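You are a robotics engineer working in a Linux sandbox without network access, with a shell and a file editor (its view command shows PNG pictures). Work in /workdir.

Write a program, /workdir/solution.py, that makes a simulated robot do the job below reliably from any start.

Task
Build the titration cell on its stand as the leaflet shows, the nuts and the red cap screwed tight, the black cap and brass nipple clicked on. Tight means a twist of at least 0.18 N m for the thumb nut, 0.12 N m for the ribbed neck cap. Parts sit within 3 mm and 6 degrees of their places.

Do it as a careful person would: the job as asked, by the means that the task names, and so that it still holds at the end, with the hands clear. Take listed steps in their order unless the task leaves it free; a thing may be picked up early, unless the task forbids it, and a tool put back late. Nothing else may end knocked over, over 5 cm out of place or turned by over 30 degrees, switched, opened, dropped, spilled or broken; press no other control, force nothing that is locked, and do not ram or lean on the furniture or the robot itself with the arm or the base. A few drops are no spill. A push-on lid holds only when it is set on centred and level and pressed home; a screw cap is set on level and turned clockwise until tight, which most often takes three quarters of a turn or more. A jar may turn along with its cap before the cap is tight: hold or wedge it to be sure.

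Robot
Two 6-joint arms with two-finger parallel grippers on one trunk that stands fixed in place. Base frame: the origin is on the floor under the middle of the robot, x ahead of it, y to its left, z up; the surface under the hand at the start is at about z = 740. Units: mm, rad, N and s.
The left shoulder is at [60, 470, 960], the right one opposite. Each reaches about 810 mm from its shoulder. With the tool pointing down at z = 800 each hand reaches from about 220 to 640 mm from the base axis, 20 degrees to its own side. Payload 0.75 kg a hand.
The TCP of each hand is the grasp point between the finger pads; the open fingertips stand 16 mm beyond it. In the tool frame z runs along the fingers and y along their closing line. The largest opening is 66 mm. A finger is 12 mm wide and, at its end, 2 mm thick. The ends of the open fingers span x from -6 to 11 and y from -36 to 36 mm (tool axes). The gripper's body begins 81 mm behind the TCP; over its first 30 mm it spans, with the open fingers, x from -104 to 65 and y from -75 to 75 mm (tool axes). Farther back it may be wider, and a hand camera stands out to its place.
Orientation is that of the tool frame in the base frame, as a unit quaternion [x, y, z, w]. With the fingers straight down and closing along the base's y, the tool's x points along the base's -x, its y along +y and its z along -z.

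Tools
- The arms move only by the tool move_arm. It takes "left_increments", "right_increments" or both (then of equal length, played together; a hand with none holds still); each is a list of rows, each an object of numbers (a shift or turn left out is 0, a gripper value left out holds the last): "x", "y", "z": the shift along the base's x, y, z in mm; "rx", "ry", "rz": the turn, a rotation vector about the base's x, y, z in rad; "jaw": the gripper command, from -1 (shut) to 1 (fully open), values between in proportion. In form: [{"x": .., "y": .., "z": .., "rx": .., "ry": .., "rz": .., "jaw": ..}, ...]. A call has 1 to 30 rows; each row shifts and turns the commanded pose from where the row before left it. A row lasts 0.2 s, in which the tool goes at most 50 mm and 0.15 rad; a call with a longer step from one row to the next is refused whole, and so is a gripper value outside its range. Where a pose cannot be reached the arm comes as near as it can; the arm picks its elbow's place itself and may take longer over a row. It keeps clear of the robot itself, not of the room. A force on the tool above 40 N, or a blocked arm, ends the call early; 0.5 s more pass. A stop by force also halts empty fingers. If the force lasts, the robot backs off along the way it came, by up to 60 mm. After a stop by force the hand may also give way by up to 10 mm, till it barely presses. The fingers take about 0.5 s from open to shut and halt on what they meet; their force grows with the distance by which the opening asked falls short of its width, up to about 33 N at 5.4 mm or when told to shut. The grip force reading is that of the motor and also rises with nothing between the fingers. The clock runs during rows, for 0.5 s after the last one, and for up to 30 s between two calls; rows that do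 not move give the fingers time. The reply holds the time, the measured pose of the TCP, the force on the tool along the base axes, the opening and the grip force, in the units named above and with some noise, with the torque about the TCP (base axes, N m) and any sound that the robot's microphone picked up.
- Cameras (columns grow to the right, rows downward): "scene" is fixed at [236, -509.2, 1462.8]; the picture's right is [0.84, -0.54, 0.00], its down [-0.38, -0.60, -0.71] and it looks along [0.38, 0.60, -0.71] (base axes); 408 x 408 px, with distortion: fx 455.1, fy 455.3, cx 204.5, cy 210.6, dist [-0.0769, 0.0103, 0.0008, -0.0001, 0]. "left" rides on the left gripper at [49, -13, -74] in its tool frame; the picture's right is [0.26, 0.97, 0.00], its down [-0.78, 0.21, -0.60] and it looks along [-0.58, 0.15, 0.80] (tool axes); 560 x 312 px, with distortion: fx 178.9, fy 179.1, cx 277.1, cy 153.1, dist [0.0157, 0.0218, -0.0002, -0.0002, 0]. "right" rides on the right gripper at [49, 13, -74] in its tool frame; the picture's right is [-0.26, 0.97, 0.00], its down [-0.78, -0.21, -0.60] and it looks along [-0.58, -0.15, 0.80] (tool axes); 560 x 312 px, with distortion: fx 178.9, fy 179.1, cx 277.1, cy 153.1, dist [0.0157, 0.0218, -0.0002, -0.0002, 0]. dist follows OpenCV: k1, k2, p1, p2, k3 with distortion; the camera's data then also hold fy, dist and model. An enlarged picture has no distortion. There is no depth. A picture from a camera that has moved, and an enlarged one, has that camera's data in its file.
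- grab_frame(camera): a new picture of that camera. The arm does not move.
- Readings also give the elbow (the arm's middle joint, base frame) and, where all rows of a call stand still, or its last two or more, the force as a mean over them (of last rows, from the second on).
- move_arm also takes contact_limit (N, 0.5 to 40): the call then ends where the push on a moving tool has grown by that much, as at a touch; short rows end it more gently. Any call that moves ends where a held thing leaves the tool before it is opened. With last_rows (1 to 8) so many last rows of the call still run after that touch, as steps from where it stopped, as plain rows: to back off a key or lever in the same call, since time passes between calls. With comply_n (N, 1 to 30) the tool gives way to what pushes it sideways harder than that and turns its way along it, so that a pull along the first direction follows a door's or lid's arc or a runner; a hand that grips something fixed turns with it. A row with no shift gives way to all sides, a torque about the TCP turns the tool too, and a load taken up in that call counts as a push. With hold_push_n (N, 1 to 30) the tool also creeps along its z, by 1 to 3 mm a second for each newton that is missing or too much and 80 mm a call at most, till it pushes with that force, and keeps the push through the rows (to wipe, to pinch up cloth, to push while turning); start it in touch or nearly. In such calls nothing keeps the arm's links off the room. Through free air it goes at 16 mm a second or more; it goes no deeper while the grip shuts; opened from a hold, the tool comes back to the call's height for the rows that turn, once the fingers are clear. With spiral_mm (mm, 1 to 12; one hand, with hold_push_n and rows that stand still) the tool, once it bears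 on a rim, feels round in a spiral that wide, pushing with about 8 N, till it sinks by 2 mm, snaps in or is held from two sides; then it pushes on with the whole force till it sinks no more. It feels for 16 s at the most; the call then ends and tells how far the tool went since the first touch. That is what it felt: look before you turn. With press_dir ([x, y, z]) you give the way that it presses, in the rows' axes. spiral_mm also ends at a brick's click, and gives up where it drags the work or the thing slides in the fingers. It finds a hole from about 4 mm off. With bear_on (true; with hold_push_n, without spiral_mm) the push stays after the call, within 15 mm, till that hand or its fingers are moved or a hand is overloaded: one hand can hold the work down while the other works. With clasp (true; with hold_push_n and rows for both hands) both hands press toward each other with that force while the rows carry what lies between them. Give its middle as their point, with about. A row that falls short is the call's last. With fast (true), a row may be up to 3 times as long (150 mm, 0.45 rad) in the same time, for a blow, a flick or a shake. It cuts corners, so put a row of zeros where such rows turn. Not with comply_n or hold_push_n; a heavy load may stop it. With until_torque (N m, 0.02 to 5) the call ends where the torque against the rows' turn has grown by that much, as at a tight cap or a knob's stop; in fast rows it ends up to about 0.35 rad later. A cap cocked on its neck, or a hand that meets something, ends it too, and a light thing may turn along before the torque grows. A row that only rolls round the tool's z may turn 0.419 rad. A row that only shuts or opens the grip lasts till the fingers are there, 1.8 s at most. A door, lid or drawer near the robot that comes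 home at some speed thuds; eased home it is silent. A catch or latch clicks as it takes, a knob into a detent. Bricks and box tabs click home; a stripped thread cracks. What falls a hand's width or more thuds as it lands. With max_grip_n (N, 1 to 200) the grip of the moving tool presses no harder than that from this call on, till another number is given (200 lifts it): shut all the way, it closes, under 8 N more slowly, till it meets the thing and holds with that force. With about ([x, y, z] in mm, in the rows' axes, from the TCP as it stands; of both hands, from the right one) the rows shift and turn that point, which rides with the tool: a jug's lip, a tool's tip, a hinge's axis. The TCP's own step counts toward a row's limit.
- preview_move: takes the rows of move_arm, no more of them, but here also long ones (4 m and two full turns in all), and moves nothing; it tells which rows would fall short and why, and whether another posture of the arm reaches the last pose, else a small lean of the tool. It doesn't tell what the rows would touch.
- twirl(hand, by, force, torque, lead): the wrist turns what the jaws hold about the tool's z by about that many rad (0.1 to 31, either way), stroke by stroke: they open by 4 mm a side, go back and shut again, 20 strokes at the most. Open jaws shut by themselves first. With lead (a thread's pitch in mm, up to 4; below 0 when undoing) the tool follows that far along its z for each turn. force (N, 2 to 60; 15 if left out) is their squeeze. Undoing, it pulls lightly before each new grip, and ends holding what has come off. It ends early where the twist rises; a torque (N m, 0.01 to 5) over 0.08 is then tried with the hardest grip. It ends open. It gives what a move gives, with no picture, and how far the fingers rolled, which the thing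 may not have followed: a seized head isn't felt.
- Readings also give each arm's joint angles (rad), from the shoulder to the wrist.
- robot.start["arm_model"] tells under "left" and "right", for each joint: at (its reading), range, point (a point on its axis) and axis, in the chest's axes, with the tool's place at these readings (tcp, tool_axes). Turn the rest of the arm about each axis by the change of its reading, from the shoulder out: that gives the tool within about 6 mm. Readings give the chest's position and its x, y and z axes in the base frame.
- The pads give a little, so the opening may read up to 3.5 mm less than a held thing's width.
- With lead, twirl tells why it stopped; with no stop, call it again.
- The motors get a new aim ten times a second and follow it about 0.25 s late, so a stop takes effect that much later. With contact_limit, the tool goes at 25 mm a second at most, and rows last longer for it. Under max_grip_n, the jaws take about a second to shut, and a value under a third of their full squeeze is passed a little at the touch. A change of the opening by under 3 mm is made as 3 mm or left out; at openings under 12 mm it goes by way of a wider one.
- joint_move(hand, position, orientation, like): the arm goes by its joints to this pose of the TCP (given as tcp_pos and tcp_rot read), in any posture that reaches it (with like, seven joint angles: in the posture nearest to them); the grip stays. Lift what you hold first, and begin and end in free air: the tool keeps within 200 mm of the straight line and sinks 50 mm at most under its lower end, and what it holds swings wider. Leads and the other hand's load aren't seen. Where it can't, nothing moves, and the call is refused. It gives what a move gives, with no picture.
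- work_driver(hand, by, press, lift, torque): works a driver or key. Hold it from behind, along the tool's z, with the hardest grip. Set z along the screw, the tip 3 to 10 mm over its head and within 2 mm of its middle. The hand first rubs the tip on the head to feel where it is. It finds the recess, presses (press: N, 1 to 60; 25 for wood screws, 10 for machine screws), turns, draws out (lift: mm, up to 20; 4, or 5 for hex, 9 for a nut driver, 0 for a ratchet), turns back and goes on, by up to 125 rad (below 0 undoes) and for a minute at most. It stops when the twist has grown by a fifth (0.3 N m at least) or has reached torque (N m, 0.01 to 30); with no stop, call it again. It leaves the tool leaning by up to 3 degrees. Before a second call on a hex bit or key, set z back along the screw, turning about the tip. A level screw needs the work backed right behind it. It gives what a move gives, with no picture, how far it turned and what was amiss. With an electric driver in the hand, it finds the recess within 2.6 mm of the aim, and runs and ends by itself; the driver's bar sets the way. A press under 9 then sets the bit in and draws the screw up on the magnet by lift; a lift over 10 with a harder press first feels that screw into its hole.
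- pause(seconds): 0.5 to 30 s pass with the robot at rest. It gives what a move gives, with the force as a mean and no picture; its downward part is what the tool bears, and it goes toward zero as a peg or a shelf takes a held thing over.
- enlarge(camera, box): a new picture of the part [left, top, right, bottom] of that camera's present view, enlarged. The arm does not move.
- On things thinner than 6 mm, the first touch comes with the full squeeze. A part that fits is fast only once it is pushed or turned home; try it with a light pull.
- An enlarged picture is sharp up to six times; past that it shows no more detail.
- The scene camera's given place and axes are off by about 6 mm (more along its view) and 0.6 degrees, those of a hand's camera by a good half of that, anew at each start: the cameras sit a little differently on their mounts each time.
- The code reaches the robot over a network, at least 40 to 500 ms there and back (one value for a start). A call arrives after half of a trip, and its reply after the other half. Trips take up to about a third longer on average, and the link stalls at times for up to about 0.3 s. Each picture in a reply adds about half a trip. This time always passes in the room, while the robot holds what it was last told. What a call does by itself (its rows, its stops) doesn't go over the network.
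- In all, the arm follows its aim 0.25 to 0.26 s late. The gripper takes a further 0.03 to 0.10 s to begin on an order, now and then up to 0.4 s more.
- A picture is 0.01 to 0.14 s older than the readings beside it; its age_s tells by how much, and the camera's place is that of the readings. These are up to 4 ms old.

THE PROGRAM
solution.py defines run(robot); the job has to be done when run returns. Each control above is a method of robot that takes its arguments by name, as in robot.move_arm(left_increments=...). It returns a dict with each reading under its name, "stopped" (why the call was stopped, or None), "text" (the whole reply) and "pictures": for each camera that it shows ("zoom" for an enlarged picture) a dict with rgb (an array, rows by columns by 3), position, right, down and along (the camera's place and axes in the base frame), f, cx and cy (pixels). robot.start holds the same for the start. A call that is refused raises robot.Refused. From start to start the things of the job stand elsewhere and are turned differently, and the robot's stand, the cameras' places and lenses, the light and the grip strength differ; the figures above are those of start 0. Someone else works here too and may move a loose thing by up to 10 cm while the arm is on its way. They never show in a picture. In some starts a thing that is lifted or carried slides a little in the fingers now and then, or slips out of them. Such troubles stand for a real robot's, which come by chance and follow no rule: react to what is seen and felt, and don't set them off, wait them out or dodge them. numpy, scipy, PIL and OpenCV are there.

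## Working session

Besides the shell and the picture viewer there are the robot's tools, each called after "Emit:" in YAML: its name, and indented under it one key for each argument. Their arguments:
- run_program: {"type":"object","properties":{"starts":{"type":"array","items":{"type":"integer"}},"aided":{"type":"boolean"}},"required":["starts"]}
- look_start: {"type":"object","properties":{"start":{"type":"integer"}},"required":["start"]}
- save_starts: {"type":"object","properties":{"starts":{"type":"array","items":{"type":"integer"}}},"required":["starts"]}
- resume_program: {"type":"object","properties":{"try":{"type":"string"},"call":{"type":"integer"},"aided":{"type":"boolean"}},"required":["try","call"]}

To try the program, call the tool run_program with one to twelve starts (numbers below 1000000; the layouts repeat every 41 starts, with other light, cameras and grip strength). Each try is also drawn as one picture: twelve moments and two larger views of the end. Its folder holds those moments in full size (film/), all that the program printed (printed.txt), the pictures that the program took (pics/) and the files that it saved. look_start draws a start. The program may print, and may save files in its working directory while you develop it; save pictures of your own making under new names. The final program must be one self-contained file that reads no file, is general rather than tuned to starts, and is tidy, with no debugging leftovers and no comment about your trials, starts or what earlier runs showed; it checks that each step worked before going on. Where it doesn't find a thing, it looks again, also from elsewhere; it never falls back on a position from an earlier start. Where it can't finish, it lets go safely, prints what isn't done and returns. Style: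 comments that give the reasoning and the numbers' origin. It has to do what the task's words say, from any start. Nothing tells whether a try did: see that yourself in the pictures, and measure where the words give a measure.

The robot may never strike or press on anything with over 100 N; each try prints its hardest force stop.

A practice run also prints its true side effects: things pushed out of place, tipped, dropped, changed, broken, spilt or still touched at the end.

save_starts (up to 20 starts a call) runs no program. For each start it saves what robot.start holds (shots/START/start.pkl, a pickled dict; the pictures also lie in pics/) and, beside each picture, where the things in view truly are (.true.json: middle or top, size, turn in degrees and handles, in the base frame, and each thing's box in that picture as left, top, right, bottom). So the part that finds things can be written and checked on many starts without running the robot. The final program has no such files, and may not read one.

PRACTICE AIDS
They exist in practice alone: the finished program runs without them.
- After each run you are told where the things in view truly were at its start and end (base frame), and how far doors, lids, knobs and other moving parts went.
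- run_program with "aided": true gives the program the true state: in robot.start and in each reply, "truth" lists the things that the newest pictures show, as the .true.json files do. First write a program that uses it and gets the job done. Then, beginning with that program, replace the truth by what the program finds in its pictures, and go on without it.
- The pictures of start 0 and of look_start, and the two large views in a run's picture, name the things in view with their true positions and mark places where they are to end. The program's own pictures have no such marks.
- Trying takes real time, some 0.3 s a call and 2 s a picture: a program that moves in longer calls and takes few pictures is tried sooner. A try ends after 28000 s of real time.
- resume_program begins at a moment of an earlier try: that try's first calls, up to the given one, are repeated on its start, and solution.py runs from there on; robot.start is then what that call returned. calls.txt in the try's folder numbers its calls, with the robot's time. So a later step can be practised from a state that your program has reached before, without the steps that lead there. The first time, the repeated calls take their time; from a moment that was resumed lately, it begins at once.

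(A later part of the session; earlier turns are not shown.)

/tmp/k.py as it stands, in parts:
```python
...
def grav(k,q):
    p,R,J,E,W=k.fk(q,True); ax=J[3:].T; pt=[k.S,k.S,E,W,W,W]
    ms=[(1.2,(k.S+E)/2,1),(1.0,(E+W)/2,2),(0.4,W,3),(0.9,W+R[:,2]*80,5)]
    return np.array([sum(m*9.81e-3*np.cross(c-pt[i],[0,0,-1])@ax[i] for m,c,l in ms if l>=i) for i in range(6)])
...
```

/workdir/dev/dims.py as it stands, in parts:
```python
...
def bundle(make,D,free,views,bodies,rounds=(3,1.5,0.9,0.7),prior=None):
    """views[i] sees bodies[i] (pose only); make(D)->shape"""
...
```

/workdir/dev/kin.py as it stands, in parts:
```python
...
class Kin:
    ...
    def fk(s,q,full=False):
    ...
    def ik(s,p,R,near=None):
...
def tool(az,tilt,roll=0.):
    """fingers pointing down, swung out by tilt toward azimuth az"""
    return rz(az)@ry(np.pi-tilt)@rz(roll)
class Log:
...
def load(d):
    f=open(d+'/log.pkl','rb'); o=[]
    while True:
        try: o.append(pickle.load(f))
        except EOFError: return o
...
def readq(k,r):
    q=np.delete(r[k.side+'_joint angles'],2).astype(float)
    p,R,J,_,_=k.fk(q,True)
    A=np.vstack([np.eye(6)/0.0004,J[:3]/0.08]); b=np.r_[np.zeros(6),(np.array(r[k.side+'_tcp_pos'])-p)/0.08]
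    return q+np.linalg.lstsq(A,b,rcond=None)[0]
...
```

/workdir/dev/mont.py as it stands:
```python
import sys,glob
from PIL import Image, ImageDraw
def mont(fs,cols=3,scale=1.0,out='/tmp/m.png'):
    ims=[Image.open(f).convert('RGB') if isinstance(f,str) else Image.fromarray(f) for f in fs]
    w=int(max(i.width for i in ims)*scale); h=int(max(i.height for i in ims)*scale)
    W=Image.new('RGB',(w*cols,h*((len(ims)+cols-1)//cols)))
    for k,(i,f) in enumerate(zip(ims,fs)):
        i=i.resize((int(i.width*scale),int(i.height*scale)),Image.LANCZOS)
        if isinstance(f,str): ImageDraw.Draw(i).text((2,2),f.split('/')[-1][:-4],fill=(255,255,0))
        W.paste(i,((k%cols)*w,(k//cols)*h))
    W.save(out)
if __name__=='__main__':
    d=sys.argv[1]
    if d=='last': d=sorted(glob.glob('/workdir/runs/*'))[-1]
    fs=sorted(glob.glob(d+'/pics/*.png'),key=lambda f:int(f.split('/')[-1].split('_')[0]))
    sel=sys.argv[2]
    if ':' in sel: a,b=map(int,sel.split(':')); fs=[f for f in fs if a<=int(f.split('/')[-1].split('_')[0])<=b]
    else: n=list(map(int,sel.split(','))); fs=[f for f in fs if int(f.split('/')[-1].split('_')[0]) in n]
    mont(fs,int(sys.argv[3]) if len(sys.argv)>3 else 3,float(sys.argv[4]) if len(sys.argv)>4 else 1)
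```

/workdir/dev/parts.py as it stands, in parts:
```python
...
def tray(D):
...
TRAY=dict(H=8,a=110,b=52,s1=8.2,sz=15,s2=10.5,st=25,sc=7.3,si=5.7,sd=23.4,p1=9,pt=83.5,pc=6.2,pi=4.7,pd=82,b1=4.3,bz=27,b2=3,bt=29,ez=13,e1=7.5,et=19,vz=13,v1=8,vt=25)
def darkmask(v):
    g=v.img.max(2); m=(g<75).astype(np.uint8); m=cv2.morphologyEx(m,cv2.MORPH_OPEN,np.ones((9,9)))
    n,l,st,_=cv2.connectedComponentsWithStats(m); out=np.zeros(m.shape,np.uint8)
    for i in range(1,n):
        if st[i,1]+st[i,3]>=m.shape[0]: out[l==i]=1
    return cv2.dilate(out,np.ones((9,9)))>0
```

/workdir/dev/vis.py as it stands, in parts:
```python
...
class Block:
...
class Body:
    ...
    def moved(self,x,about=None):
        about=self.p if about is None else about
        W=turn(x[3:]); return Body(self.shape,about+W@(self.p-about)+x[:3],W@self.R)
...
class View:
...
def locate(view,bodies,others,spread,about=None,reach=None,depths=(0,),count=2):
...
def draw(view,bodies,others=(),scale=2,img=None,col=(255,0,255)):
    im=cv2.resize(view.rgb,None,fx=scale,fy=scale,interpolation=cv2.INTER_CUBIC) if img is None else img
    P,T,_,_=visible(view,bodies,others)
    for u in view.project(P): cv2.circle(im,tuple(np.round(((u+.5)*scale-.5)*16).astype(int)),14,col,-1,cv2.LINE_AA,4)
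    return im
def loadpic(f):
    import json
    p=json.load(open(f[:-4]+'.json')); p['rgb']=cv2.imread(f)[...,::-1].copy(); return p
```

View /tmp/m.png

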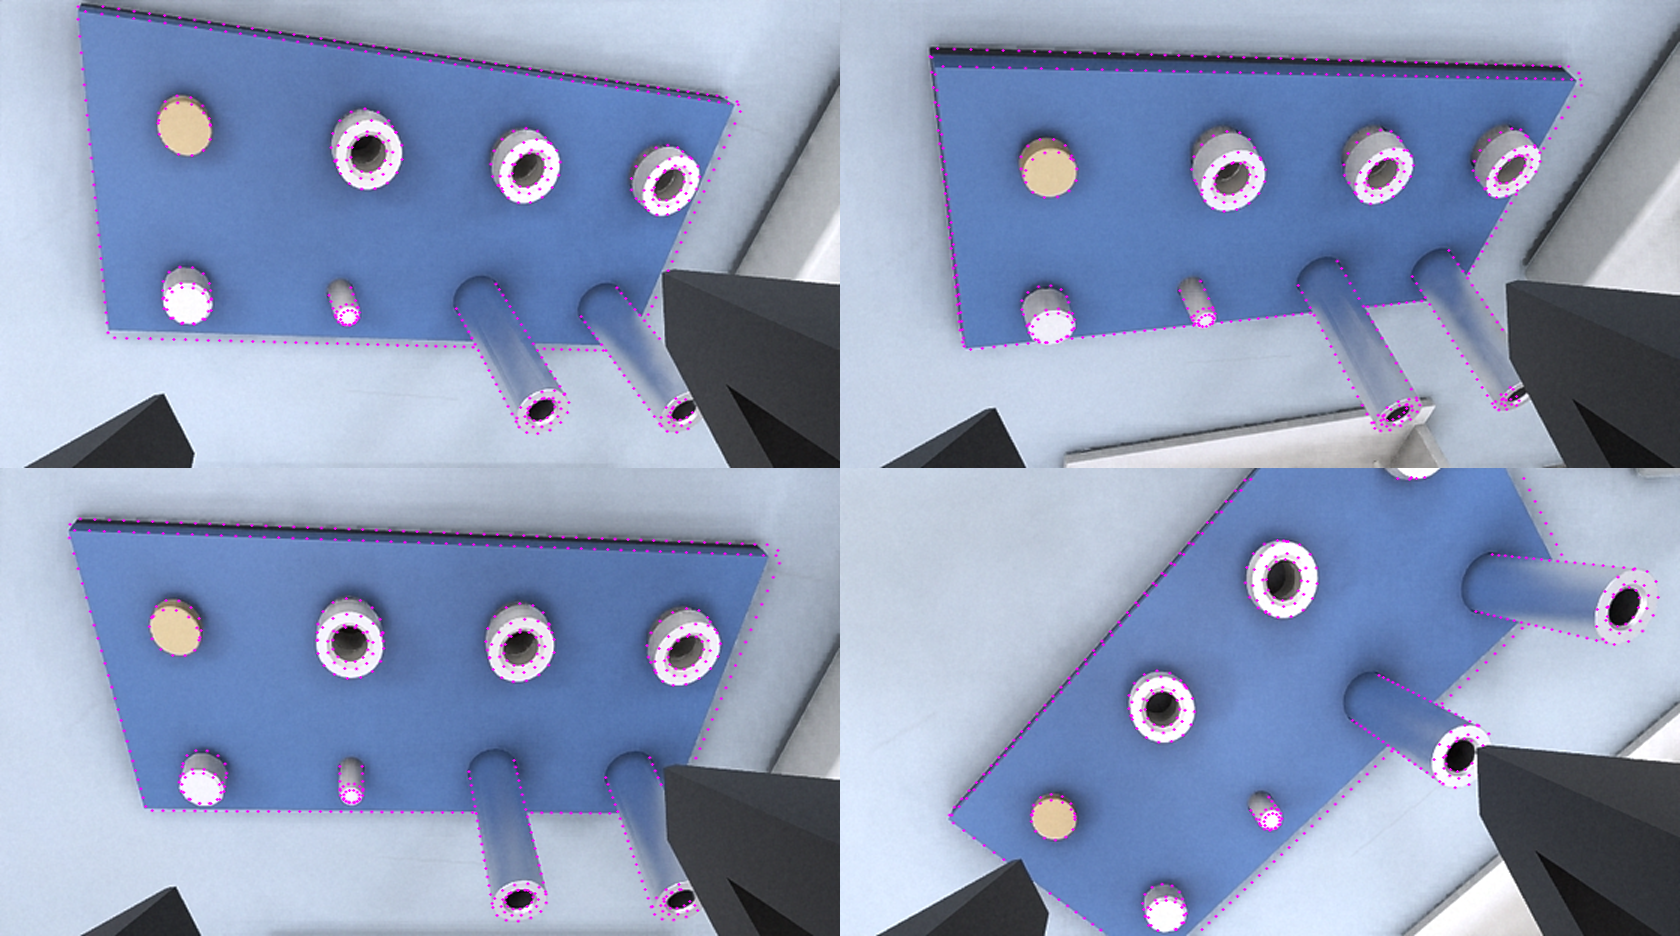

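```bash
cd /workdir; cat > /tmp/t.py <<'E'
import sys,pickle; sys.path.insert(0,'/workdir/dev')
from dims import *
from parts import *
def tray2(D):
    S=tray(D); S[0]=Block([-D['a'],-D['b'],D['H1']],[D['a2'],D['b2_'],D['H']]); S.append(Block([-D['a'],-D['b'],0],[D['a2'],D['b2_'],D['H1']])); return S
for run in (0,3,2):
    V=[];B=[]; D=dict(TRAY,a=107.5,a2=107.5,b=50,b2_=50,H1=4,H=8)
    out=pickle.load(open('/tmp/fit%d.pkl'%run,'rb'))[3]
    for o in [o for o in out if o['tag']=='tray'][::2]:
        v=View(loadpic(o['file'])); v.mask=darkmask(v); b=Body(tray2(D),*o['b0'])
        x,s,H,n=locate(v,[b],[],[20,20,20,.08,.08,.08],reach=40,depths=(-15,0,15),count=3)
        if s>.6: V.append(v);B.append(b.moved(x))
    print(len(V))
    D=bundle(tray2,D,['H','a','b','a2','b2_','st','pt','vt','et'],V,B,(4,3,2,1.5)); D=bundle(tray2,D,[k for k in D if k!='st'],V,B,(1.5,1,.7,.7))
mont([draw(v,[b],scale=1.5) for v,b in list(zip(V,B))[:4]],2)
E
python3 /tmp/t.py
```

```text
2
support 0.78 rms 0.58 H=4.09(0.14) a=109.72(0.20) b=52.08(0.06) a2=110.50(0.12) b2_=50.64(0.13) st=24.68(0.14) pt=83.15(0.16) vt=24.24(0.24) et=17.63(0.52)
support 0.75 rms 0.32 H=9.55(0.28) a=105.73(0.28) b=52.44(0.08) s1=8.21(0.58) sz=16.56(0.25) s2=10.44(0.06) sc=5.56(0.07) si=5.56(0.10) sd=23.92(0.26) p1=8.96(0.05) pt=83.30(0.18) pc=4.26(0.12) pi=4.31(0.18) pd=82.89(0.30) b1=3.97(0.10) bz=28.19(0.30) b2=3.76(0.12) bt=28.17(0.29) ez=13.85(0.75) e1=7.54(0.12) et=18.56(0.52) vz=14.00(0.57) v1=7.89(0.07) vt=25.41(0.28) a2=109.99(0.13) b2_=48.04(0.21) H1=9.54(0.27)
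1
support 0.76 rms 0.63 H=4.27(0.69) a=107.50(1.00) b=52.24(0.11) a2=107.50(1.00) b2_=50.73(0.41) st=15.41(0.46) pt=83.19(0.37) vt=24.16(0.46) et=18.04(0.51)
support 0.74 rms 0.33 H=2.56(0.63) a=107.50(1.00) b=53.28(0.14) s1=7.23(0.41) sz=17.93(1.00) s2=11.01(1.00) sc=4.76(1.00) si=5.58(1.00) sd=22.68(1.00) p1=8.86(0.06) pt=82.19(0.55) pc=4.47(0.14) pi=4.57(0.20) pd=81.47(0.64) b1=3.93(0.13) bz=26.06(0.53) b2=3.79(0.19) bt=26.14(0.53) ez=12.40(0.77) e1=7.49(0.17) et=17.55(0.55) vz=12.44(0.67) v1=7.88(0.17) vt=23.32(0.54) a2=107.50(1.00) b2_=50.06(0.37) H1=2.54(0.62)
0Traceback (most recent call last):
  File "/tmp/t.py", line 14, in <module>
    D=bundle(tray2,D,['H','a','b','a2','b2_','st','pt','vt','et'],V,B,(4,3,2,1.5)); D=bundle(tray2,D,[k for k in D if k!='st'],V,B,(1.5,1,.7,.7))
  File "/workdir/dev/dims.py", line 19, in bundle
    nz=len(free)+6*len(views); eps=1e-4; p0=pred(np.zeros(nz))
                                            ~~~~^^^^^^^^^^^^^^
  File "/workdir/dev/dims.py", line 18, in pred
    return np.concatenate(out)
           ~~~~~~~~~~~~~~^^^^^
ValueError: need at least one array to concatenate
```

```bash
cd /workdir; cat > /tmp/e.py <<'E'
import sys,pickle; sys.path.insert(0,'/workdir/dev'); sys.path.insert(0,'/tmp')
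from k import *
import matplotlib
E
python3 -c "import matplotlib; print(matplotlib.__version__)"; cat > /tmp/e.py <<'E'
import sys,pickle; sys.path.insert(0,'/workdir/dev'); sys.path.insert(0,'/tmp')
from k import *
for run in range(4):
  am,cp,ca,out=pickle.load(open('/tmp/fit%d.pkl'%run,'rb'))
  for side in ('left','right'):
    k=Kin(side,{'arm_model':am,'chest position':np.array([0,0,960.])})
    D=[o for o in out if o['cam']==side]; Q=np.array([readq(k,o['read']) for o in D]); C=np.array([o['note'][side+'_qc'] for o in D])
    G=np.array([grav(k,q) for q in Q])[1:]; E=(C-Q)[1:]*1000; dq=np.diff(Q,axis=0); s=''
    for i in range(6):
        m=np.abs(dq[:,i])>.04; m[np.array([a['tag']!=b['tag'] for a,b in zip(D,D[1:])])]=False; sg=np.sign(dq[m,i]); g=G[m,i]
        A=np.c_[g,sg] if i in(2,3,4) else np.c_[g,sg,sg*abs(g)] if i==1 else np.c_[1+0*sg,sg]
        x=np.linalg.lstsq(A,E[m,i],rcond=None)[0]; s+=' | '+' '.join('%5.1f'%a for a in x)+' (%.1f)'%(E[m,i]-A@x).std()
    print(run,side[0],s)
print(G.min(0),G.max(0))
E
python3 /tmp/e.py
```

```text
0 l  |   1.5   2.7 (1.9) |  -2.4   9.6   1.1 (2.2) |  -1.7   6.3 (2.6) | -18.9   2.2 (2.9) |   9.6   3.1 (3.4) |   2.1   3.4 (4.1)
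0 r  |   0.6   2.8 (1.5) |  -2.5  -0.3   1.9 (2.9) |  -1.2   6.9 (4.8) | -11.3   2.1 (3.6) |  -3.0   3.4 (3.9) |   0.5   3.5 (3.9)
1 l  |  -2.1   2.8 (2.8) |  -3.0  11.8   0.9 (3.6) |  -0.4   8.2 (5.9) | -15.7   3.2 (3.6) |   2.3   3.3 (5.3) |  -0.5   4.4 (5.1)
1 r  |   0.2   3.4 (1.9) |  -2.2   7.5   1.0 (1.8) |  -0.8   6.7 (6.9) | -30.3   2.0 (3.8) | -13.0   2.6 (4.8) |   1.1   4.6 (4.2)
2 l  |  -1.1   3.1 (2.3) |  -2.2   4.6   1.6 (3.2) |  -2.2   9.5 (5.9) | -10.6   2.5 (2.9) |  19.3   6.0 (5.1) |  -0.3   4.6 (4.2)
2 r  |  -0.2   2.9 (1.6) |  -2.4   8.6   1.2 (2.5) |  -0.8   8.5 (4.9) | -10.9   2.7 (3.5) |  -8.7   3.2 (4.3) |  -0.3   2.7 (4.4)
3 l  |  -0.7   1.6 (1.6) |  -2.4   5.0   1.5 (2.5) |  -1.9   8.2 (5.0) | -14.5   1.8 (4.2) |  -0.1   6.4 (5.0) |  -1.8   4.7 (5.4)
3 r  |  -0.0   2.6 (1.2) |  -2.3  10.2   1.0 (2.2) |  -1.3   8.5 (4.0) | -22.2   1.8 (4.7) | -10.9   3.5 (3.0) |   0.8   3.0 (5.4)
[ 0.    5.66  4.63 -0.2  -0.02 -0.  ] [ 0.   12.95  5.61  0.17  0.42  0.  ]Traceback (most recent call last):
  File "<string>", line 1, in <module>
    import matplotlib; print(matplotlib.__version__)
    ^^^^^^^^^^^^^^^^^
ModuleNotFoundError: No module named 'matplotlib'
```

```bash
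mkdir -p /workdir/src; cd /workdir; cat > dev/sv.py <<'E'
from kin import *
import cv2
def turn(w): return cv2.Rodrigues(np.asarray(w,float))[0]
def rotvec(R): return Rot.from_matrix(R).as_rotvec()
class Sv(Kin):
    def __init__(s,robot,side):
        super().__init__(side,robot.start); s.r=robot; s.q=s.q0.copy(); s.bias=np.zeros((2,6)); s.dir=np.ones(6)
    def gravity(s,q):
        p,R,J,E,W=s.fk(q,True); ax=J[3:].T; pt=[s.S,s.S,E,W,W,W]
        ms=[(1.2,(s.S+E)/2,1),(1.0,(E+W)/2,2),(0.4,W,3),(0.9,W+R[:,2]*80,5)]
        return np.array([sum(m*9.81e-3*np.cross(c-pt[i],[0,0,-1])@ax[i] for m,c,l in ms if l>=i) for i in range(6)])
    def lead(s,q,d):
        g=s.gravity(q)
        return (np.array([0,-2.4,-1.3,-15,0,0])*g+d*(np.array([2.8,7,7.5,2.3,3.8,3.8])+np.array([0,1.2,0,0,0,0])*abs(g)))/1000+s.bias[(d>0)*1,range(6)]
    def jm(s,q):
        s.dir=np.sign(q-s.q); s.qc=q+s.lead(q,s.dir); p,R=s.fk(s.qc); s.p,s.R=p.round(1),R
        s.read(s.r.joint_move(hand=s.side,position=s.p.tolist(),orientation=Rot.from_matrix(R).as_quat().tolist(),like=np.insert(s.qc,2,0).tolist()))
    def read(s,r): s.last=r; s.q=readq(s,r)
    def send(s,qs,**k):
        rows=[]
        for q in qs:
            p,R=s.fk(q); d=(p-s.p).round(1); w=rotvec(R@s.R.T).round(3); s.p=s.p+d; s.R=turn(w)@s.R
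            rows.append(dict(zip(('x','y','z','rx','ry','rz'),map(float,np.r_[d,w]))))
        s.qc=qs[-1]; s.r.note[s.side+'_qc']=s.qc.copy()
        s.read(s.r.move_arm(**{s.side+'_increments':rows},**k))
    def to(s,q,n=1,hold=1,kick=0,gain=1.0,dead=0.0004):
        dq=q-s.q; mv=abs(dq)>dead; s.dir=np.where(mv,np.sign(dq),s.dir); q0=s.q.copy(); qs=[]
        for k in range(1,n+1):
            a=q0+dq*k/n; qs.append(a+s.lead(a,s.dir))
        if kick:
            qs=[qs[0]-s.dir*np.array([.002,.012,.006,0.002,.003,.002])]+qs
        s.send(qs+[qs[-1]]*hold)
        s.bias[(s.dir>0)*1,range(6)]+=gain*(q-s.q)
E
cat > solution.py <<'E'
import sys; sys.path.insert(0,'/workdir/dev')
from sv import *
def run(robot):
    r=Log(robot); L=Sv(r,'left'); R=Sv(r,'right'); rng=np.random.default_rng(1); out=[]
    for A,B,tilt in ((L,R,0),(R,L,0.55)):
        B.jm(B.ik(np.array([300,-B.s*350,1020.]),tool(B.s*.5,0)))
        for t in range(12):
            p=np.array([400,60,930.])+rng.uniform(-20,20,3); Rm=tool(np.arctan2(*(p-A.S)[1::-1])+rng.uniform(-.3,.3),tilt,0 if tilt else rng.uniform(-1,1))
            A.jm(A.ik(p+[0,0,50],Rm)); kick=t%2; E=[]
            for k,h in enumerate((12,9,6,3,0,0,0,0)):
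                pt=p+[0,0,h]; r.note.update(t=t,k=k,qt=A.ik(pt,Rm)); A.to(A.ik(pt,Rm),n=6 if k==0 else 2,kick=kick and k>0)
                a,b=A.fk(A.q); E.append(np.r_[a-pt,np.degrees(rotvec(b@Rm.T))])
            out.append((A.side,kick,np.array(E)))
    np.set_printoptions(precision=2,suppress=True)
    for side in ('left','right'):
        for kick in (0,1):
            E=np.array([e for s,k,e in out if s==side and k==kick]); print(side,kick,'xy',np.sqrt((E[...,:2]**2).sum(2).mean(0)),'z',np.sqrt((E[...,2]**2).mean(0)),'deg',np.sqrt((E[...,3:]**2).sum(2).mean(0)))
E
```

```text
(no output)
```

Emit:
run_program:
  starts: [0,2]

```text
start 0: the program ran to its end; ended at 342 s after 218 calls; force stops 0; side effects: none; picture: runs/013_start0/film.png
truly, at the start (base frame, mm): cell stand middle [466.0, 80.0, 813.0], turned -92.0 degrees; cell cup middle [625.0, 138.0, 777.0], turned -81.0 degrees; cell gasket middle [417.0, 219.0, 745.0], turned -93.0 degrees; cell head middle [359.0, 355.0, 754.0], turned -86.0 degrees; spacer middle [514.0, -58.0, 784.0], turned -90.0 degrees; spacer middle [514.0, -113.0, 784.0], turned -90.0 degrees; small stir bar middle [514.0, -168.0, 756.0], turned -90.0 degrees; joint sleeve middle [459.0, -58.0, 754.0], turned -90.0 degrees; joint sleeve middle [459.0, -113.0, 754.0], turned -90.0 degrees; joint sleeve middle [459.0, -168.0, 754.0], turned -90.0 degrees; septum plug middle [459.0, -223.0, 751.0], turned -90.0 degrees; generator electrode middle [653.0, -80.0, 806.0], turned -90.0 degrees; indicator electrode middle [653.0, -180.0, 810.0], turned -90.0 degrees; gas inlet middle [653.0, -30.0, 807.0], turned -90.0 degrees; bead tube middle [653.0, -130.0, 848.0], turned -90.0 degrees; vent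 stopper middle [514.0, -223.0, 754.0], turned -90.0 degrees
truly, at the end (base frame, mm): cell stand middle [466.0, 80.0, 813.0], turned -92.0 degrees; cell cup middle [625.0, 138.0, 777.0], turned -81.0 degrees; cell gasket middle [417.0, 219.0, 745.0], turned -93.0 degrees; cell head middle [359.0, 355.0, 754.0], turned -86.0 degrees; spacer middle [514.0, -58.0, 784.0], turned -90.0 degrees; spacer middle [514.0, -113.0, 784.0], turned -90.0 degrees; small stir bar middle [514.0, -168.0, 756.0], turned -90.0 degrees; joint sleeve middle [459.0, -58.0, 754.0], turned -90.0 degrees; joint sleeve middle [459.0, -113.0, 754.0], turned -90.0 degrees; joint sleeve middle [459.0, -168.0, 754.0], turned -90.0 degrees; septum plug middle [459.0, -223.0, 751.0], turned -90.0 degrees; generator electrode middle [653.0, -80.0, 806.0], turned -90.0 degrees; indicator electrode middle [653.0, -180.0, 810.0], turned -90.0 degrees; gas inlet middle [653.0, -30.0, 807.0], turned -90.0 degrees; bead tube middle [653.0, -130.0, 848.0], turned -90.0 degrees; vent stopper middle [514.0, -223.0, 754.0], turned -90.0 degrees
left 0 xy [0.81 0.73 2.16 1.21 1.37 1.08 1.58 1.39] z [2.26 1.79 2.48 1.13 2.63 1.86 1.61 2.36] deg [0.3  0.26 0.52 0.24 0.4  0.44 0.47 0.42]
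left 1 xy [1.27 0.41 1.27 0.85 1.14 1.17 0.76 1.16] z [1.68 1.23 0.79 1.09 2.65 1.87 0.65 1.08] deg [0.37 0.21 0.31 0.19 0.49 0.44 0.33 0.38]
right 0 xy [0.98 1.39 1.1  0.93 0.86 0.92 0.88 1.31] z [3.3  1.66 2.77 1.31 1.56 1.01 1.86 2.05] deg [0.39 0.37 0.58 0.42 0.3  0.35 0.28 0.37]
right 1 xy [1.47 1.   0.9  1.14 1.55 0.83 1.35 1.4 ] z [2.39 2.08 1.76 2.53 1.64 0.75 1.46 0.91] deg [0.45 0.35 0.34 0.43 0.51 0.26 0.31 0.29]

start 2: the program ran to its end; ended at 323 s after 218 calls; force stops 0; side effects: none; picture: runs/013_start2/film.png
truly, at the start (base frame, mm): cell stand middle [524.0, 76.0, 813.0], turned -78.0 degrees; cell cup middle [625.0, 241.0, 777.0], turned -68.0 degrees; cell gasket middle [369.0, 151.0, 745.0], turned -77.0 degrees; cell head middle [458.0, 390.0, 754.0], turned -64.0 degrees; spacer middle [443.0, -90.0, 784.0], turned -63.0 degrees; spacer middle [468.0, -139.0, 784.0], turned -63.0 degrees; small stir bar middle [493.0, -188.0, 756.0], turned -63.0 degrees; joint sleeve middle [394.0, -115.0, 754.0], turned -63.0 degrees; joint sleeve middle [419.0, -164.0, 754.0], turned -63.0 degrees; joint sleeve middle [444.0, -213.0, 754.0], turned -63.0 degrees; septum plug middle [469.0, -262.0, 751.0], turned -63.0 degrees; generator electrode middle [638.0, -131.0, 806.0], turned -75.0 degrees; indicator electrode middle [663.0, -227.0, 810.0], turned -75.0 degrees; gas inlet middle [626.0, -82.0, 807.0], turned -75.0 degrees; bead tube middle [651.0, -179.0, 848.0], turned -75.0 degrees; vent stopper middle [518.0, -237.0, 754.0], turned -63.0 degrees
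truly, at the end (base frame, mm): cell stand middle [524.0, 76.0, 813.0], turned -78.0 degrees; cell cup middle [625.0, 241.0, 777.0], turned -68.0 degrees; cell gasket middle [369.0, 151.0, 745.0], turned -77.0 degrees; cell head middle [458.0, 390.0, 754.0], turned -64.0 degrees; spacer middle [443.0, -90.0, 784.0], turned -63.0 degrees; spacer middle [468.0, -139.0, 784.0], turned -63.0 degrees; small stir bar middle [493.0, -188.0, 756.0], turned -63.0 degrees; joint sleeve middle [394.0, -115.0, 754.0], turned -63.0 degrees; joint sleeve middle [419.0, -164.0, 754.0], turned -63.0 degrees; joint sleeve middle [444.0, -213.0, 754.0], turned -63.0 degrees; septum plug middle [469.0, -262.0, 751.0], turned -63.0 degrees; generator electrode middle [638.0, -131.0, 806.0], turned -75.0 degrees; indicator electrode middle [663.0, -227.0, 810.0], turned -75.0 degrees; gas inlet middle [626.0, -82.0, 807.0], turned -75.0 degrees; bead tube middle [651.0, -179.0, 848.0], turned -75.0 degrees; vent stopper middle [518.0, -237.0, 754.0], turned -63.0 degrees
left 0 xy [1.37 0.58 0.42 1.11 1.07 1.55 1.01 0.83] z [3.14 1.97 1.58 1.49 1.8  1.53 1.8  1.45] deg [0.48 0.23 0.22 0.27 0.35 0.35 0.4  0.22]
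left 1 xy [1.57 0.66 0.64 0.9  0.67 0.97 0.66 0.85] z [2.26 1.51 2.2  2.4  1.63 0.58 1.61 2.15] deg [0.36 0.28 0.26 0.26 0.25 0.18 0.22 0.27]
right 0 xy [1.43 1.01 0.83 0.92 1.12 1.02 1.19 0.97] z [1.93 1.52 1.87 2.13 1.29 1.35 2.32 2.43] deg [0.24 0.44 0.29 0.32 0.36 0.35 0.59 0.44]
right 1 xy [1.5  1.   1.11 0.6  1.2  1.06 1.01 1.64] z [2.61 1.36 1.42 1.89 1.71 1.44 0.85 1.59] deg [0.55 0.33 0.3  0.33 0.28 0.39 0.29 0.47]
```

```bash
cd /workdir; cat > /tmp/a.py <<'E'
import sys; sys.path.insert(0,'/workdir/dev')
from kin import *
np.set_printoptions(precision=1,suppress=True,linewidth=200,floatmode='fixed')
o=load('runs/013_start0'); k=Kin('left',o[0][3]); prev=None
f=lambda a:' '.join('%5.1f'%x for x in a)
for n,name,kw,r,note in o[11:48]:
    q=readq(k,r)
    if name=='move_arm':
        p,R,J,_,_=k.fk(q,True); tau=J[:3].T@r['left_ft_force']/1000+J[3:].T@r['left_torque']
        print(note['k'],'dc',f((note['left_qc']-pc)*1000) if note['k'] else ' '*35,'|dq',f((q-prev)*1000) if note['k'] else ' '*35,'|c-q',f((note['left_qc']-q)*1000),'|err',f((q-note['qt'])*1000)); pc=note['left_qc']
    prev=q
E
python3 /tmp/a.py
```

```text
0 dc                                     |dq                                     |c-q   2.1  -7.8   5.0  -4.3  -4.9   0.5 |err   0.6  -1.6  -6.3   3.2   1.5  -0.6
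1 dc  -5.4   3.0  13.9  -3.2 -10.5   0.6 |dq  -0.7   1.6  18.8  -3.2 -16.0   2.0 |c-q  -2.6  -6.3   0.1  -4.3   0.5  -0.8 |err  -0.1  -1.4   4.9  -0.0  -5.5   1.4
2 dc   0.1   3.0   2.5   0.0  -3.5  -3.2 |dq  -0.8  -0.2   6.0  -2.9  -2.9   0.0 |c-q  -1.7  -3.2  -3.4  -1.3  -0.0  -4.1 |err  -0.9  -3.1   3.5  -2.9   0.6   1.4
3 dc   4.7   4.8   3.7   8.0  -9.4  -1.4 |dq   0.9   4.5   6.0   3.0 -11.9  -6.0 |c-q   2.1  -2.9  -5.6   3.7   2.4   0.6 |err   0.0  -0.3   2.2   0.0  -2.5  -4.6
4 dc  -0.0   2.0   4.8  -0.0  -6.3   3.2 |dq   0.4  11.5   4.6   3.2  -1.6   0.0 |c-q   1.6 -12.3  -5.4   0.5  -2.3   3.8 |err   0.5   9.4  -0.2   3.2   4.7  -4.6
5 dc  -3.8 -42.8   0.2  -5.1  -4.7   4.6 |dq  -1.8  -4.1  -0.6  -0.3  -2.5   2.0 |c-q  -0.4 -51.1  -4.6  -4.2  -4.5   6.5 |err  -1.4   5.3  -0.8   2.9   2.2  -2.6
6 dc   3.3  -5.3   0.8  -2.9  -2.2   2.6 |dq  -0.2  -6.3   0.4  -6.1  -3.0   4.0 |c-q   3.2 -50.1  -4.1  -1.0  -3.7   5.1 |err  -1.6  -0.9  -0.5  -3.2  -0.8   1.4
7 dc   1.6  38.7   0.5   4.8   0.7  -5.9 |dq   0.4  -1.6   0.3   3.1   0.1  -4.0 |c-q   4.4  -9.8  -3.9   0.6  -3.1   3.2 |err  -1.2  -2.5  -0.1  -0.0  -0.7  -2.6
0 dc                                     |dq                                     |c-q  -2.5  -4.4  -1.9   0.4  -3.2  -1.1 |err   2.1  -5.9  -2.1   0.1  -0.5   4.3
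1 dc  -2.1   6.8  10.5  -0.1  -8.8  -4.3 |dq  -2.3  12.7   7.3  -0.1  -7.1  -4.0 |c-q  -2.3 -10.3   1.3   0.4  -4.8  -1.4 |err  -0.2   5.9  -3.2   0.0   1.7   0.3
2 dc   0.2 -46.4  11.5  -0.0 -10.9  -0.3 |dq  -0.7   0.1   1.5   1.7  -4.6  -2.0 |c-q  -1.3 -56.8  11.3  -1.3 -11.2   0.2 |err  -1.0   5.0 -10.0   1.7   6.3  -1.7
3 dc   6.6  -3.9  18.0  -1.4 -15.5   6.5 |dq   2.5  -5.4  19.6   0.2 -12.1   4.0 |c-q   2.8 -55.3   9.7  -3.0 -14.5   2.8 |err   1.5  -1.6   1.6   1.9   3.3   2.3
4 dc  -5.6  47.8   6.2  -1.9 -12.4  -4.9 |dq   0.0  -1.0  28.3  -4.0 -28.2   0.0 |c-q  -2.8  -6.5 -12.5  -0.9   1.4  -2.1 |err   1.5  -3.8  22.2  -2.1 -15.9   2.3
5 dc  -1.5   3.8 -16.9   1.6  11.4  -2.3 |dq  -1.3   1.2 -10.7   0.3   8.7  -2.0 |c-q  -3.0  -3.9 -18.7   0.5   4.0  -2.4 |err   0.2  -2.6  11.5  -1.8  -7.1   0.3
6 dc  -0.2   2.6 -11.5   1.8   7.1  -0.3 |dq  -0.8   4.4 -15.7  -0.3   5.5  -2.0 |c-q  -2.4  -5.8 -14.5   2.6   5.6  -0.8 |err  -0.6   1.8  -4.2  -2.1  -1.6  -1.7
7 dc   5.9 -51.4   6.2   2.1   1.6   5.2 |dq   2.7  -7.4  -0.7   2.3   6.5   4.0 |c-q   0.7 -49.8  -7.5   2.4   0.8   0.4 |err   2.1  -5.5  -5.0   0.2   4.8   2.3
0 dc                                     |dq                                     |c-q   3.2 -45.5  -7.6  -1.3   0.5  -0.3 |err  -2.5  -4.8   0.1   0.4   0.9  -0.4
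1 dc   2.5  44.8   9.1  -0.4 -10.5   1.2 |dq   3.8   5.4   4.4  -2.1  -7.3   5.0 |c-q   1.8  -6.0  -3.0   0.4  -2.8  -4.1 |err   1.4   0.1  -4.6  -1.7   3.3   4.6
2 dc  -5.6   0.5  13.5   3.7 -12.8  -0.8 |dq  -2.3   2.7   9.7   3.9 -11.2  -2.0 |c-q  -1.5  -8.3   0.8   0.2  -4.3  -2.9 |err  -1.0   2.2  -3.8   2.2   1.6   2.6
3 dc   4.2 -38.7  12.4  -2.0 -10.9  -2.6 |dq   0.5  -0.5   4.6   1.2  -6.1  -5.0 |c-q   2.2 -46.5   8.6  -2.9  -9.2  -0.4 |err  -0.4   1.0  -7.8   3.4   4.8  -2.4
4 dc   0.4  -0.1  16.2  -3.4 -14.1  -1.2 |dq   1.2  -0.0  27.1  -3.3 -21.9  -4.0 |c-q   1.5 -46.5  -2.3  -3.0  -1.4   2.3 |err   0.8   0.1  10.9   0.1  -7.8  -6.4
5 dc  -3.7  -0.1 -23.1  -0.1  10.0   6.4 |dq  -0.2  -1.1 -14.0  -2.1   7.0   6.0 |c-q  -2.0 -45.5 -11.4  -1.0   1.5   2.8 |err   0.5  -1.0  -3.1  -2.0  -0.7  -0.4
6 dc  -0.5  38.3  12.2   3.3   0.7   0.4 |dq  -0.2   2.5   0.7  -0.1   6.0   5.0 |c-q  -2.3  -9.7   0.1   2.3  -3.8  -1.8 |err   0.3   1.4  -2.4  -2.1   5.3   4.6
7 dc  -0.3 -37.2   2.4   2.1  -2.9  -3.2 |dq  -0.2  -0.1   4.4  -0.1  -3.5   0.0 |c-q  -2.4 -46.8  -2.0   4.5  -3.2  -5.0 |err   0.1   1.4   2.1  -2.2   1.8   4.6
0 dc                                     |dq                                     |c-q  -2.3 -46.2  -6.2  -1.2  -2.7  -4.9 |err  -0.1  -0.9   4.1   0.2  -0.5  -0.1
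1 dc   0.1  37.5   5.6  -0.2  -9.4   0.1 |dq  -2.1  -0.1   6.8  -0.4 -12.2  -2.0 |c-q  -0.1  -8.7  -7.3  -1.1   0.1  -2.7 |err  -2.2  -1.1   1.2  -0.2  -2.8  -2.1
2 dc   3.8   1.4   8.3   0.2  -7.0   3.1 |dq  -0.1   0.4   5.5  -0.0  -8.7   0.0 |c-q   3.8  -7.8  -4.5  -0.9   1.9   0.3 |err  -2.3  -0.9  -2.8  -0.2  -1.8  -2.1
3 dc   2.3   1.4  12.0   0.2  -7.9   2.1 |dq   3.8   0.2  10.5  -1.7  -8.6   3.0 |c-q   2.3  -6.6  -3.0   1.0   2.6  -0.5 |err   1.5  -1.1  -1.5  -1.9  -0.7   0.9
4 dc  -3.9   1.7  10.5   5.4  -8.8  -3.1 |dq  -0.6   1.7   5.0   6.8  -2.4  -1.0 |c-q  -1.0  -6.6   2.4  -0.4  -3.8  -2.6 |err   0.9  -0.0  -5.4   4.9   6.4  -0.1
5 dc  -0.9   0.0   5.4  -3.5  -6.4   0.1 |dq   0.6   2.9   5.1  -1.8  -3.3   0.0 |c-q  -2.4  -9.5   2.8  -2.0  -6.9  -2.5 |err   1.5   2.9  -0.4   3.1   3.1  -0.1
6 dc  -1.5 -39.6   0.4  -3.1  -3.1   0.1 |dq  -0.3   0.3   2.8  -6.1  -4.4   0.0 |c-q  -3.6 -49.4   0.4   1.0  -5.6  -2.3 |err   1.1   3.2   2.4  -3.0  -1.3  -0.1
7 dc  -1.1  -3.2 -14.2   1.7   3.1   0.1 |dq  -0.2  -1.7  -3.3  -0.1  -0.4   0.0 |c-q  -4.5 -50.8 -10.5   2.7  -2.1  -2.2 |err   0.9   1.4  -0.9  -3.1  -1.7  -0.1
```

```bash
cd /workdir; cat > solution.py <<'E'
import sys; sys.path.insert(0,'/workdir/dev')
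from sv import *
def jto(s,q,dead=0.0004):
    dq=q-s.q; mv=abs(dq)>dead; s.dir=np.where(mv,np.sign(dq),s.dir)
    s.qc=q+s.lead(q,s.dir); p,R=s.fk(s.qc); s.p,s.R=p,R; s.r.note[s.side+'_qc']=s.qc.copy()
    s.read(s.r.joint_move(hand=s.side,position=s.p.tolist(),orientation=Rot.from_matrix(R).as_quat().tolist(),like=np.insert(s.qc,2,0).tolist()))
    s.bias[(s.dir>0)*1,range(6)]+=(q-s.q)
def run(robot):
    r=Log(robot); L=Sv(r,'left'); R=Sv(r,'right'); rng=np.random.default_rng(1); out=[]
    for A,B,tilt in ((L,R,0),(R,L,0.55)):
        B.jm(B.ik(np.array([300,-B.s*350,1020.]),tool(B.s*.5,0)))
        for t in range(8):
            p=np.array([400,60,930.])+rng.uniform(-20,20,3); Rm=tool(np.arctan2(*(p-A.S)[1::-1])+rng.uniform(-.3,.3),tilt,0 if tilt else rng.uniform(-1,1))
            A.jm(A.ik(p+[0,0,50],Rm)); kick=0; E=[]
            for k,h in enumerate((12,9,6,3,0,0,0,0)):
                pt=p+[0,0,h]; r.note.update(t=t,k=k,qt=A.ik(pt,Rm)); jto(A,A.ik(pt,Rm))
                a,b=A.fk(A.q); E.append(np.r_[a-pt,np.degrees(rotvec(b@Rm.T))])
            out.append((A.side,kick,np.array(E)))
    np.set_printoptions(precision=2,suppress=True)
    for side in ('left','right'):
        for kick in (0,):
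            E=np.array([e for s,k,e in out if s==side and k==kick]); print(side,kick,'xy',np.sqrt((E[...,:2]**2).sum(2).mean(0)),'z',np.sqrt((E[...,2]**2).mean(0)),'deg',np.sqrt((E[...,3:]**2).sum(2).mean(0)))
E
sed -i "s/runs\/013_start0/runs\/014_start0/; s/if name=='move_arm':/if True:/; s/o\[11:48\]/o[12:48]/" /tmp/a.py
```

```text
(no output)
```

Emit:
run_program:
  starts: [0]

```text
start 0: the program ran to its end; ended at 159 s after 146 calls; force stops 0; side effects: none; picture: runs/014_start0/film.png
truly, at the start (base frame, mm): cell stand middle [466.0, 80.0, 813.0], turned -92.0 degrees; cell cup middle [625.0, 138.0, 777.0], turned -81.0 degrees; cell gasket middle [417.0, 219.0, 745.0], turned -93.0 degrees; cell head middle [359.0, 355.0, 754.0], turned -86.0 degrees; spacer middle [514.0, -58.0, 784.0], turned -90.0 degrees; spacer middle [514.0, -113.0, 784.0], turned -90.0 degrees; small stir bar middle [514.0, -168.0, 756.0], turned -90.0 degrees; joint sleeve middle [459.0, -58.0, 754.0], turned -90.0 degrees; joint sleeve middle [459.0, -113.0, 754.0], turned -90.0 degrees; joint sleeve middle [459.0, -168.0, 754.0], turned -90.0 degrees; septum plug middle [459.0, -223.0, 751.0], turned -90.0 degrees; generator electrode middle [653.0, -80.0, 806.0], turned -90.0 degrees; indicator electrode middle [653.0, -180.0, 810.0], turned -90.0 degrees; gas inlet middle [653.0, -30.0, 807.0], turned -90.0 degrees; bead tube middle [653.0, -130.0, 848.0], turned -90.0 degrees; vent stopper middle [514.0, -223.0, 754.0], turned -90.0 degrees
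truly, at the end (base frame, mm): cell stand middle [466.0, 80.0, 813.0], turned -92.0 degrees; cell cup middle [625.0, 138.0, 777.0], turned -81.0 degrees; cell gasket middle [417.0, 219.0, 745.0], turned -93.0 degrees; cell head middle [359.0, 355.0, 754.0], turned -86.0 degrees; spacer middle [514.0, -58.0, 784.0], turned -90.0 degrees; spacer middle [514.0, -113.0, 784.0], turned -90.0 degrees; small stir bar middle [514.0, -168.0, 756.0], turned -90.0 degrees; joint sleeve middle [459.0, -58.0, 754.0], turned -90.0 degrees; joint sleeve middle [459.0, -113.0, 754.0], turned -90.0 degrees; joint sleeve middle [459.0, -168.0, 754.0], turned -90.0 degrees; septum plug middle [459.0, -223.0, 751.0], turned -90.0 degrees; generator electrode middle [653.0, -80.0, 806.0], turned -90.0 degrees; indicator electrode middle [653.0, -180.0, 810.0], turned -90.0 degrees; gas inlet middle [653.0, -30.0, 807.0], turned -90.0 degrees; bead tube middle [653.0, -130.0, 848.0], turned -90.0 degrees; vent stopper middle [514.0, -223.0, 754.0], turned -90.0 degrees
left 0 xy [0.8  0.57 0.74 0.82 0.63 1.19 0.7  0.98] z [2.1  0.92 1.01 1.89 1.1  1.53 1.37 1.68] deg [0.46 0.2  0.36 0.37 0.23 0.44 0.3  0.4 ]
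right 0 xy [0.9  0.8  0.99 0.97 1.04 0.8  1.23 0.91] z [1.66 2.09 2.08 1.86 1.53 1.66 1.61 2.02] deg [0.33 0.34 0.44 0.36 0.43 0.33 0.42 0.36]
```

```bash
cd /workdir; python3 /tmp/a.py
```

```text
0 dc                                     |dq                                     |c-q   1.6  -5.3   3.5   0.6  -5.3   1.5 |err  -0.4  -4.3  -7.8  -0.1   1.8  -0.6
1 dc   0.4   5.7  15.4   0.1 -10.8   0.6 |dq   0.4   3.8  20.1   0.2 -15.3   0.0 |c-q   1.6  -3.4  -1.2   0.5  -0.8   2.2 |err   0.1  -1.9   4.7   0.1  -4.5  -0.6
2 dc  -0.1   3.4   2.7  -0.1  -4.4   0.6 |dq  -0.2   1.2   7.3  -0.1  -8.4   0.0 |c-q   1.7  -1.3  -5.8   0.6   3.1   2.8 |err  -0.1  -2.2   4.6  -0.0  -3.9  -0.6
3 dc   0.1   3.8   2.6   0.0  -4.9   0.6 |dq   0.1  11.1   0.7   0.0   0.2   0.0 |c-q   1.8  -8.6  -3.9   0.6  -1.9   3.5 |err  -0.1   7.3  -1.9  -0.0   5.1  -0.6
4 dc   0.1 -47.3   9.0   0.0 -13.9   0.6 |dq  -0.1  -2.8   0.1  -0.0  -7.0   0.0 |c-q   2.0 -53.1   5.1   0.6  -8.8   4.1 |err  -0.2   2.8  -8.9  -0.0   6.8  -0.6
5 dc   0.2  -2.8   8.9   0.0  -6.8   0.6 |dq   0.5  -6.9  12.8   0.2  -9.2   0.0 |c-q   1.6 -48.9   1.2   0.4  -6.4   4.7 |err   0.4  -4.1   3.9   0.2  -2.4  -0.6
6 dc  -0.4  44.5 -18.6  -0.2  11.6   0.6 |dq   0.2  -0.5  -2.3   0.1   2.0   0.0 |c-q   1.0  -3.9 -15.2   0.2   3.2   5.4 |err   0.6  -4.7   1.6   0.2  -0.4  -0.6
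7 dc  -3.2   4.7  -1.6  -0.2   0.4   0.6 |dq  -0.3   7.1  -7.5  -0.1   6.4   5.0 |c-q  -2.0  -6.4  -9.2   0.0  -2.9   1.0 |err   0.3   2.5  -5.9   0.1   6.1   4.4
7 dc   0.0   0.0   0.0   0.0   0.0   0.0 |dq  -5.3  69.9 -275.4   1.9 199.1 -407.0 |c-q   3.3 -76.2 266.2  -1.9 -202.0 408.0 |err  -5.0  72.3 -281.3   2.0 205.2 -402.6
0 dc                                     |dq                                     |c-q  -2.2  -8.5   4.9  -1.6  -7.9  -0.0 |err   0.2   1.6  -3.7   2.2   1.6  -2.7
1 dc  -0.2 -42.8  12.2  -2.2 -10.9   3.7 |dq  -0.7  -2.7  22.0  -2.2 -19.7   1.0 |c-q  -1.7 -48.6  -5.0  -1.5   0.9   2.7 |err  -0.5  -2.0   9.8  -0.1  -8.9  -1.7
2 dc   3.2  43.1  -5.9   0.1  -0.4   1.7 |dq  -0.4   0.9  -0.7  -2.1  -0.1   0.0 |c-q   1.8  -6.4 -10.2   0.7   0.6   4.3 |err  -0.8  -2.1   0.9  -2.2   0.3  -1.7
3 dc   0.8   3.3  12.3   1.5  -9.4   1.7 |dq   0.9   2.2   3.1   2.3  -6.0   2.0 |c-q   1.7  -5.2  -1.0  -0.1  -2.8   4.0 |err   0.1  -1.1  -4.0   0.1   3.4   0.3
4 dc  -0.1   2.4  11.8  -0.1 -12.5  -0.3 |dq  -0.5   0.8  17.7   1.8 -16.7   0.0 |c-q   2.2  -3.7  -6.9  -2.1   1.4   3.7 |err  -0.4  -1.6   5.9   1.9  -4.2   0.3
5 dc   0.4   1.6  -9.2   0.8  -0.1  -0.3 |dq   0.4   4.2  -2.0   0.2   2.4   0.0 |c-q   2.2  -6.4 -14.1  -1.4  -1.1   3.3 |err   0.0   2.7   3.9   2.1  -1.8   0.3
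6 dc  -0.0 -44.9  -3.9  -2.1   1.8  -0.3 |dq  -0.1  -0.3 -11.7  -0.0   3.4   0.0 |c-q   2.3 -50.9  -6.3  -3.5  -2.7   3.0 |err  -0.1   2.4  -7.8   2.1   1.6   0.3
7 dc   0.1  -2.4   7.2  -2.1   2.5  -0.3 |dq  -0.1  -4.5   3.4  -0.0  -2.8   0.0 |c-q   2.4 -48.7  -2.5  -5.5   2.6   2.7 |err  -0.2  -2.2  -4.4   2.0  -1.2   0.3
7 dc   0.0   0.0   0.0   0.0   0.0   0.0 |dq  35.4  27.5 -212.9  -6.9 189.4 -263.0 |c-q -32.9 -76.3 210.3   1.4 -186.8 265.7 |err  35.2  25.3 -217.3  -4.8 188.2 -262.7
0 dc                                     |dq                                     |c-q   1.6 -57.2  11.4   2.8 -12.4  -0.6 |err   0.9   8.0 -14.0  -4.9  15.0   0.6
1 dc  -4.2  -7.5  23.1   4.9 -24.6  -0.6 |dq  -0.2 -13.8  32.9   2.9 -32.2   0.0 |c-q  -2.4 -50.9   1.6   4.8  -4.8  -1.1 |err   0.7  -6.3   9.8  -2.0  -7.6   0.6
2 dc  -0.7  51.3  -8.8   2.0  -1.9  -0.6 |dq  -0.4   8.3   0.6   3.8  -1.5   0.0 |c-q  -2.6  -7.9  -7.9   2.9  -5.2  -1.7 |err   0.3   1.4   1.6   1.9   0.4   0.6
3 dc  -0.3 -43.7  16.5 -10.3  -9.8  -0.6 |dq   0.2   0.5  -1.0  -6.9  -1.2   0.0 |c-q  -3.1 -52.0   9.6  -0.5 -13.8  -2.2 |err   0.4   1.1  -8.0  -5.0   8.6   0.6
4 dc  -0.4  -0.2  16.4   8.4 -17.8  -0.6 |dq  -1.2  -4.4  30.3   5.3 -29.9   0.0 |c-q  -2.3 -47.8  -4.4   2.6  -1.7  -2.8 |err  -0.7  -4.2  13.9   0.3 -12.1   0.6
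5 dc   4.6  44.1 -17.5  -0.3  11.1  -0.6 |dq  -0.6  -1.2  -6.7   2.8   4.8  -5.0 |c-q   2.8  -2.5 -15.1  -0.5   4.5   1.7 |err  -1.3  -5.4   7.2   3.1  -7.2  -4.4
6 dc   1.3   5.4  -7.2  -3.1   7.2   5.5 |dq   0.7   8.5  -9.0  -0.8   7.3   2.0 |c-q   3.4  -5.6 -13.4  -2.8   4.5   5.1 |err  -0.6   3.1  -1.8   2.3   0.0  -2.4
7 dc   0.6 -45.3  10.8  -2.3  -0.0   2.4 |dq   2.8   0.8  -1.2  -4.4  10.4   3.0 |c-q   1.2 -51.7  -1.4  -0.7  -6.0   4.6 |err   2.2   3.9  -3.0  -2.1  10.4   0.6
7 dc   0.0   0.0   0.0   0.0   0.0   0.0 |dq -24.8  22.8 -223.4   0.1 179.1 -923.0 |c-q  26.0 -74.5 222.0  -0.7 -185.1 927.6 |err -22.6  26.7 -226.4  -2.0 189.6 -922.4
0 dc                                     |dq                                     |c-q  -2.2 -51.1   1.4   1.3  -5.2  -3.2 |err  -0.1  -0.9  -2.8  -1.8   3.5   4.9
1 dc   0.1  46.4  12.6   1.8 -13.4  -4.9 |dq  -0.5  -1.7  18.0   3.8 -18.1  -9.0 |c-q  -1.5  -3.0  -4.0  -0.7  -0.5   0.9 |err  -0.7  -2.7   5.4   2.0  -4.7  -4.1
2 dc   3.4   3.0   4.1  -2.0  -5.0   7.8 |dq   0.1   1.8   7.1  -2.0  -7.8   0.0 |c-q   1.9  -1.9  -7.0  -0.7   2.3   8.7 |err  -0.6  -1.2   3.0   0.0  -2.8  -4.1
3 dc   0.6   1.6   6.2  -0.0  -6.8   4.1 |dq  -0.2   2.7   1.7  -0.1  -4.3   9.0 |c-q   2.7  -2.9  -2.5  -0.7  -0.2   3.8 |err  -0.8   1.1  -4.5  -0.0   2.6   4.9
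4 dc   0.8 -48.7  13.5   0.0 -12.1  -7.8 |dq   0.8  -2.7  17.1   0.3 -14.0  -2.0 |c-q   2.6 -48.9  -6.1  -1.0   1.6  -2.0 |err   0.0  -2.2   3.6   0.3  -1.9   2.9
5 dc  -0.0  48.2 -10.9  -0.3  -5.7  -2.9 |dq  -0.3  -1.8  -1.3  -0.1 -13.4  -5.0 |c-q   2.9   1.1 -15.7  -1.1   9.3   0.2 |err  -0.3  -4.0   2.3   0.2 -15.3  -2.1
6 dc   0.3   4.0  -2.3  -0.2  15.3   5.8 |dq   1.5  14.3 -12.2  -2.2  25.6   2.0 |c-q   1.7  -9.2  -5.7   0.9  -1.0   4.0 |err   1.2  10.3  -9.9  -2.0  10.3  -0.1
7 dc  -4.4 -50.0   9.6   0.4  -7.7   0.1 |dq   0.2  -6.9   3.2   0.1  -4.9   3.0 |c-q  -3.0 -52.3   0.7   1.2  -3.8   1.1 |err   1.5   3.4  -6.8  -1.9   5.4   2.9
7 dc   0.0   0.0   0.0   0.0   0.0   0.0 |dq -13.5 -47.4 -47.9   2.2  94.4 -502.0 |c-q  10.5  -4.9  48.6  -1.0 -98.2 503.1 |err -12.0 -44.0 -54.7   0.3  99.8 -499.1
```

```bash
cd /workdir; cat > solution.py <<'E'
import sys; sys.path.insert(0,'/workdir/dev')
from sv import *
def run(robot):
    r=Log(robot); L=Sv(r,'left'); R=Sv(r,'right'); rng=np.random.default_rng(1); out=[]
    A,B=L,R
    B.jm(B.ik(np.array([300,-B.s*350,1020.]),tool(B.s*.5,0)))
    print(r.preview_move(left_increments=[{'x':10}])['text'])
    p=np.array([400,60,900.]); Rm=tool(np.arctan2(*(p-A.S)[1::-1]),0); q0=A.ik(p,Rm); A.jm(q0)
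    d=np.array([1,1,1,1,-1,1.])
    for t in range(60):
        mode=t%4; q=q0+rng.uniform(-.03,.03,6); r.note.update(mode=mode)
        c=lambda a:a+A.lead(a,d)
        far=np.array([.03,.07,.05,.03,.04,.03])
        qs=[c(q-d*far)]*3+[c(q-d*far*k) for k in (.4,.2,.1,0)]
        w=np.array([0,.010,.005,0,0,0]); e=qs[-1]
        if mode==0: qs+=[e]*6
        if mode==1: qs+=[e-w,e]*3
        if mode==2: qs+=[e+[0,0,0,0,0,.04],e-[0,0,0,0,0,.04]]*2+[e-[0,0,0,0,0,.02],e]
        if mode==3: qs=[c(q-d*far)]*3+[c(q-d*far*.25)]*5+[e]
        A.send(qs); out.append((mode,(q-A.q)*1000))
    np.set_printoptions(precision=1,suppress=True)
    for m in range(4):
        E=np.array([e for k,e in out if k==m]); print(m,E.mean(0),E.std(0),np.corrcoef(E.T)[2].round(1))
E
```

```text
(no output)
```

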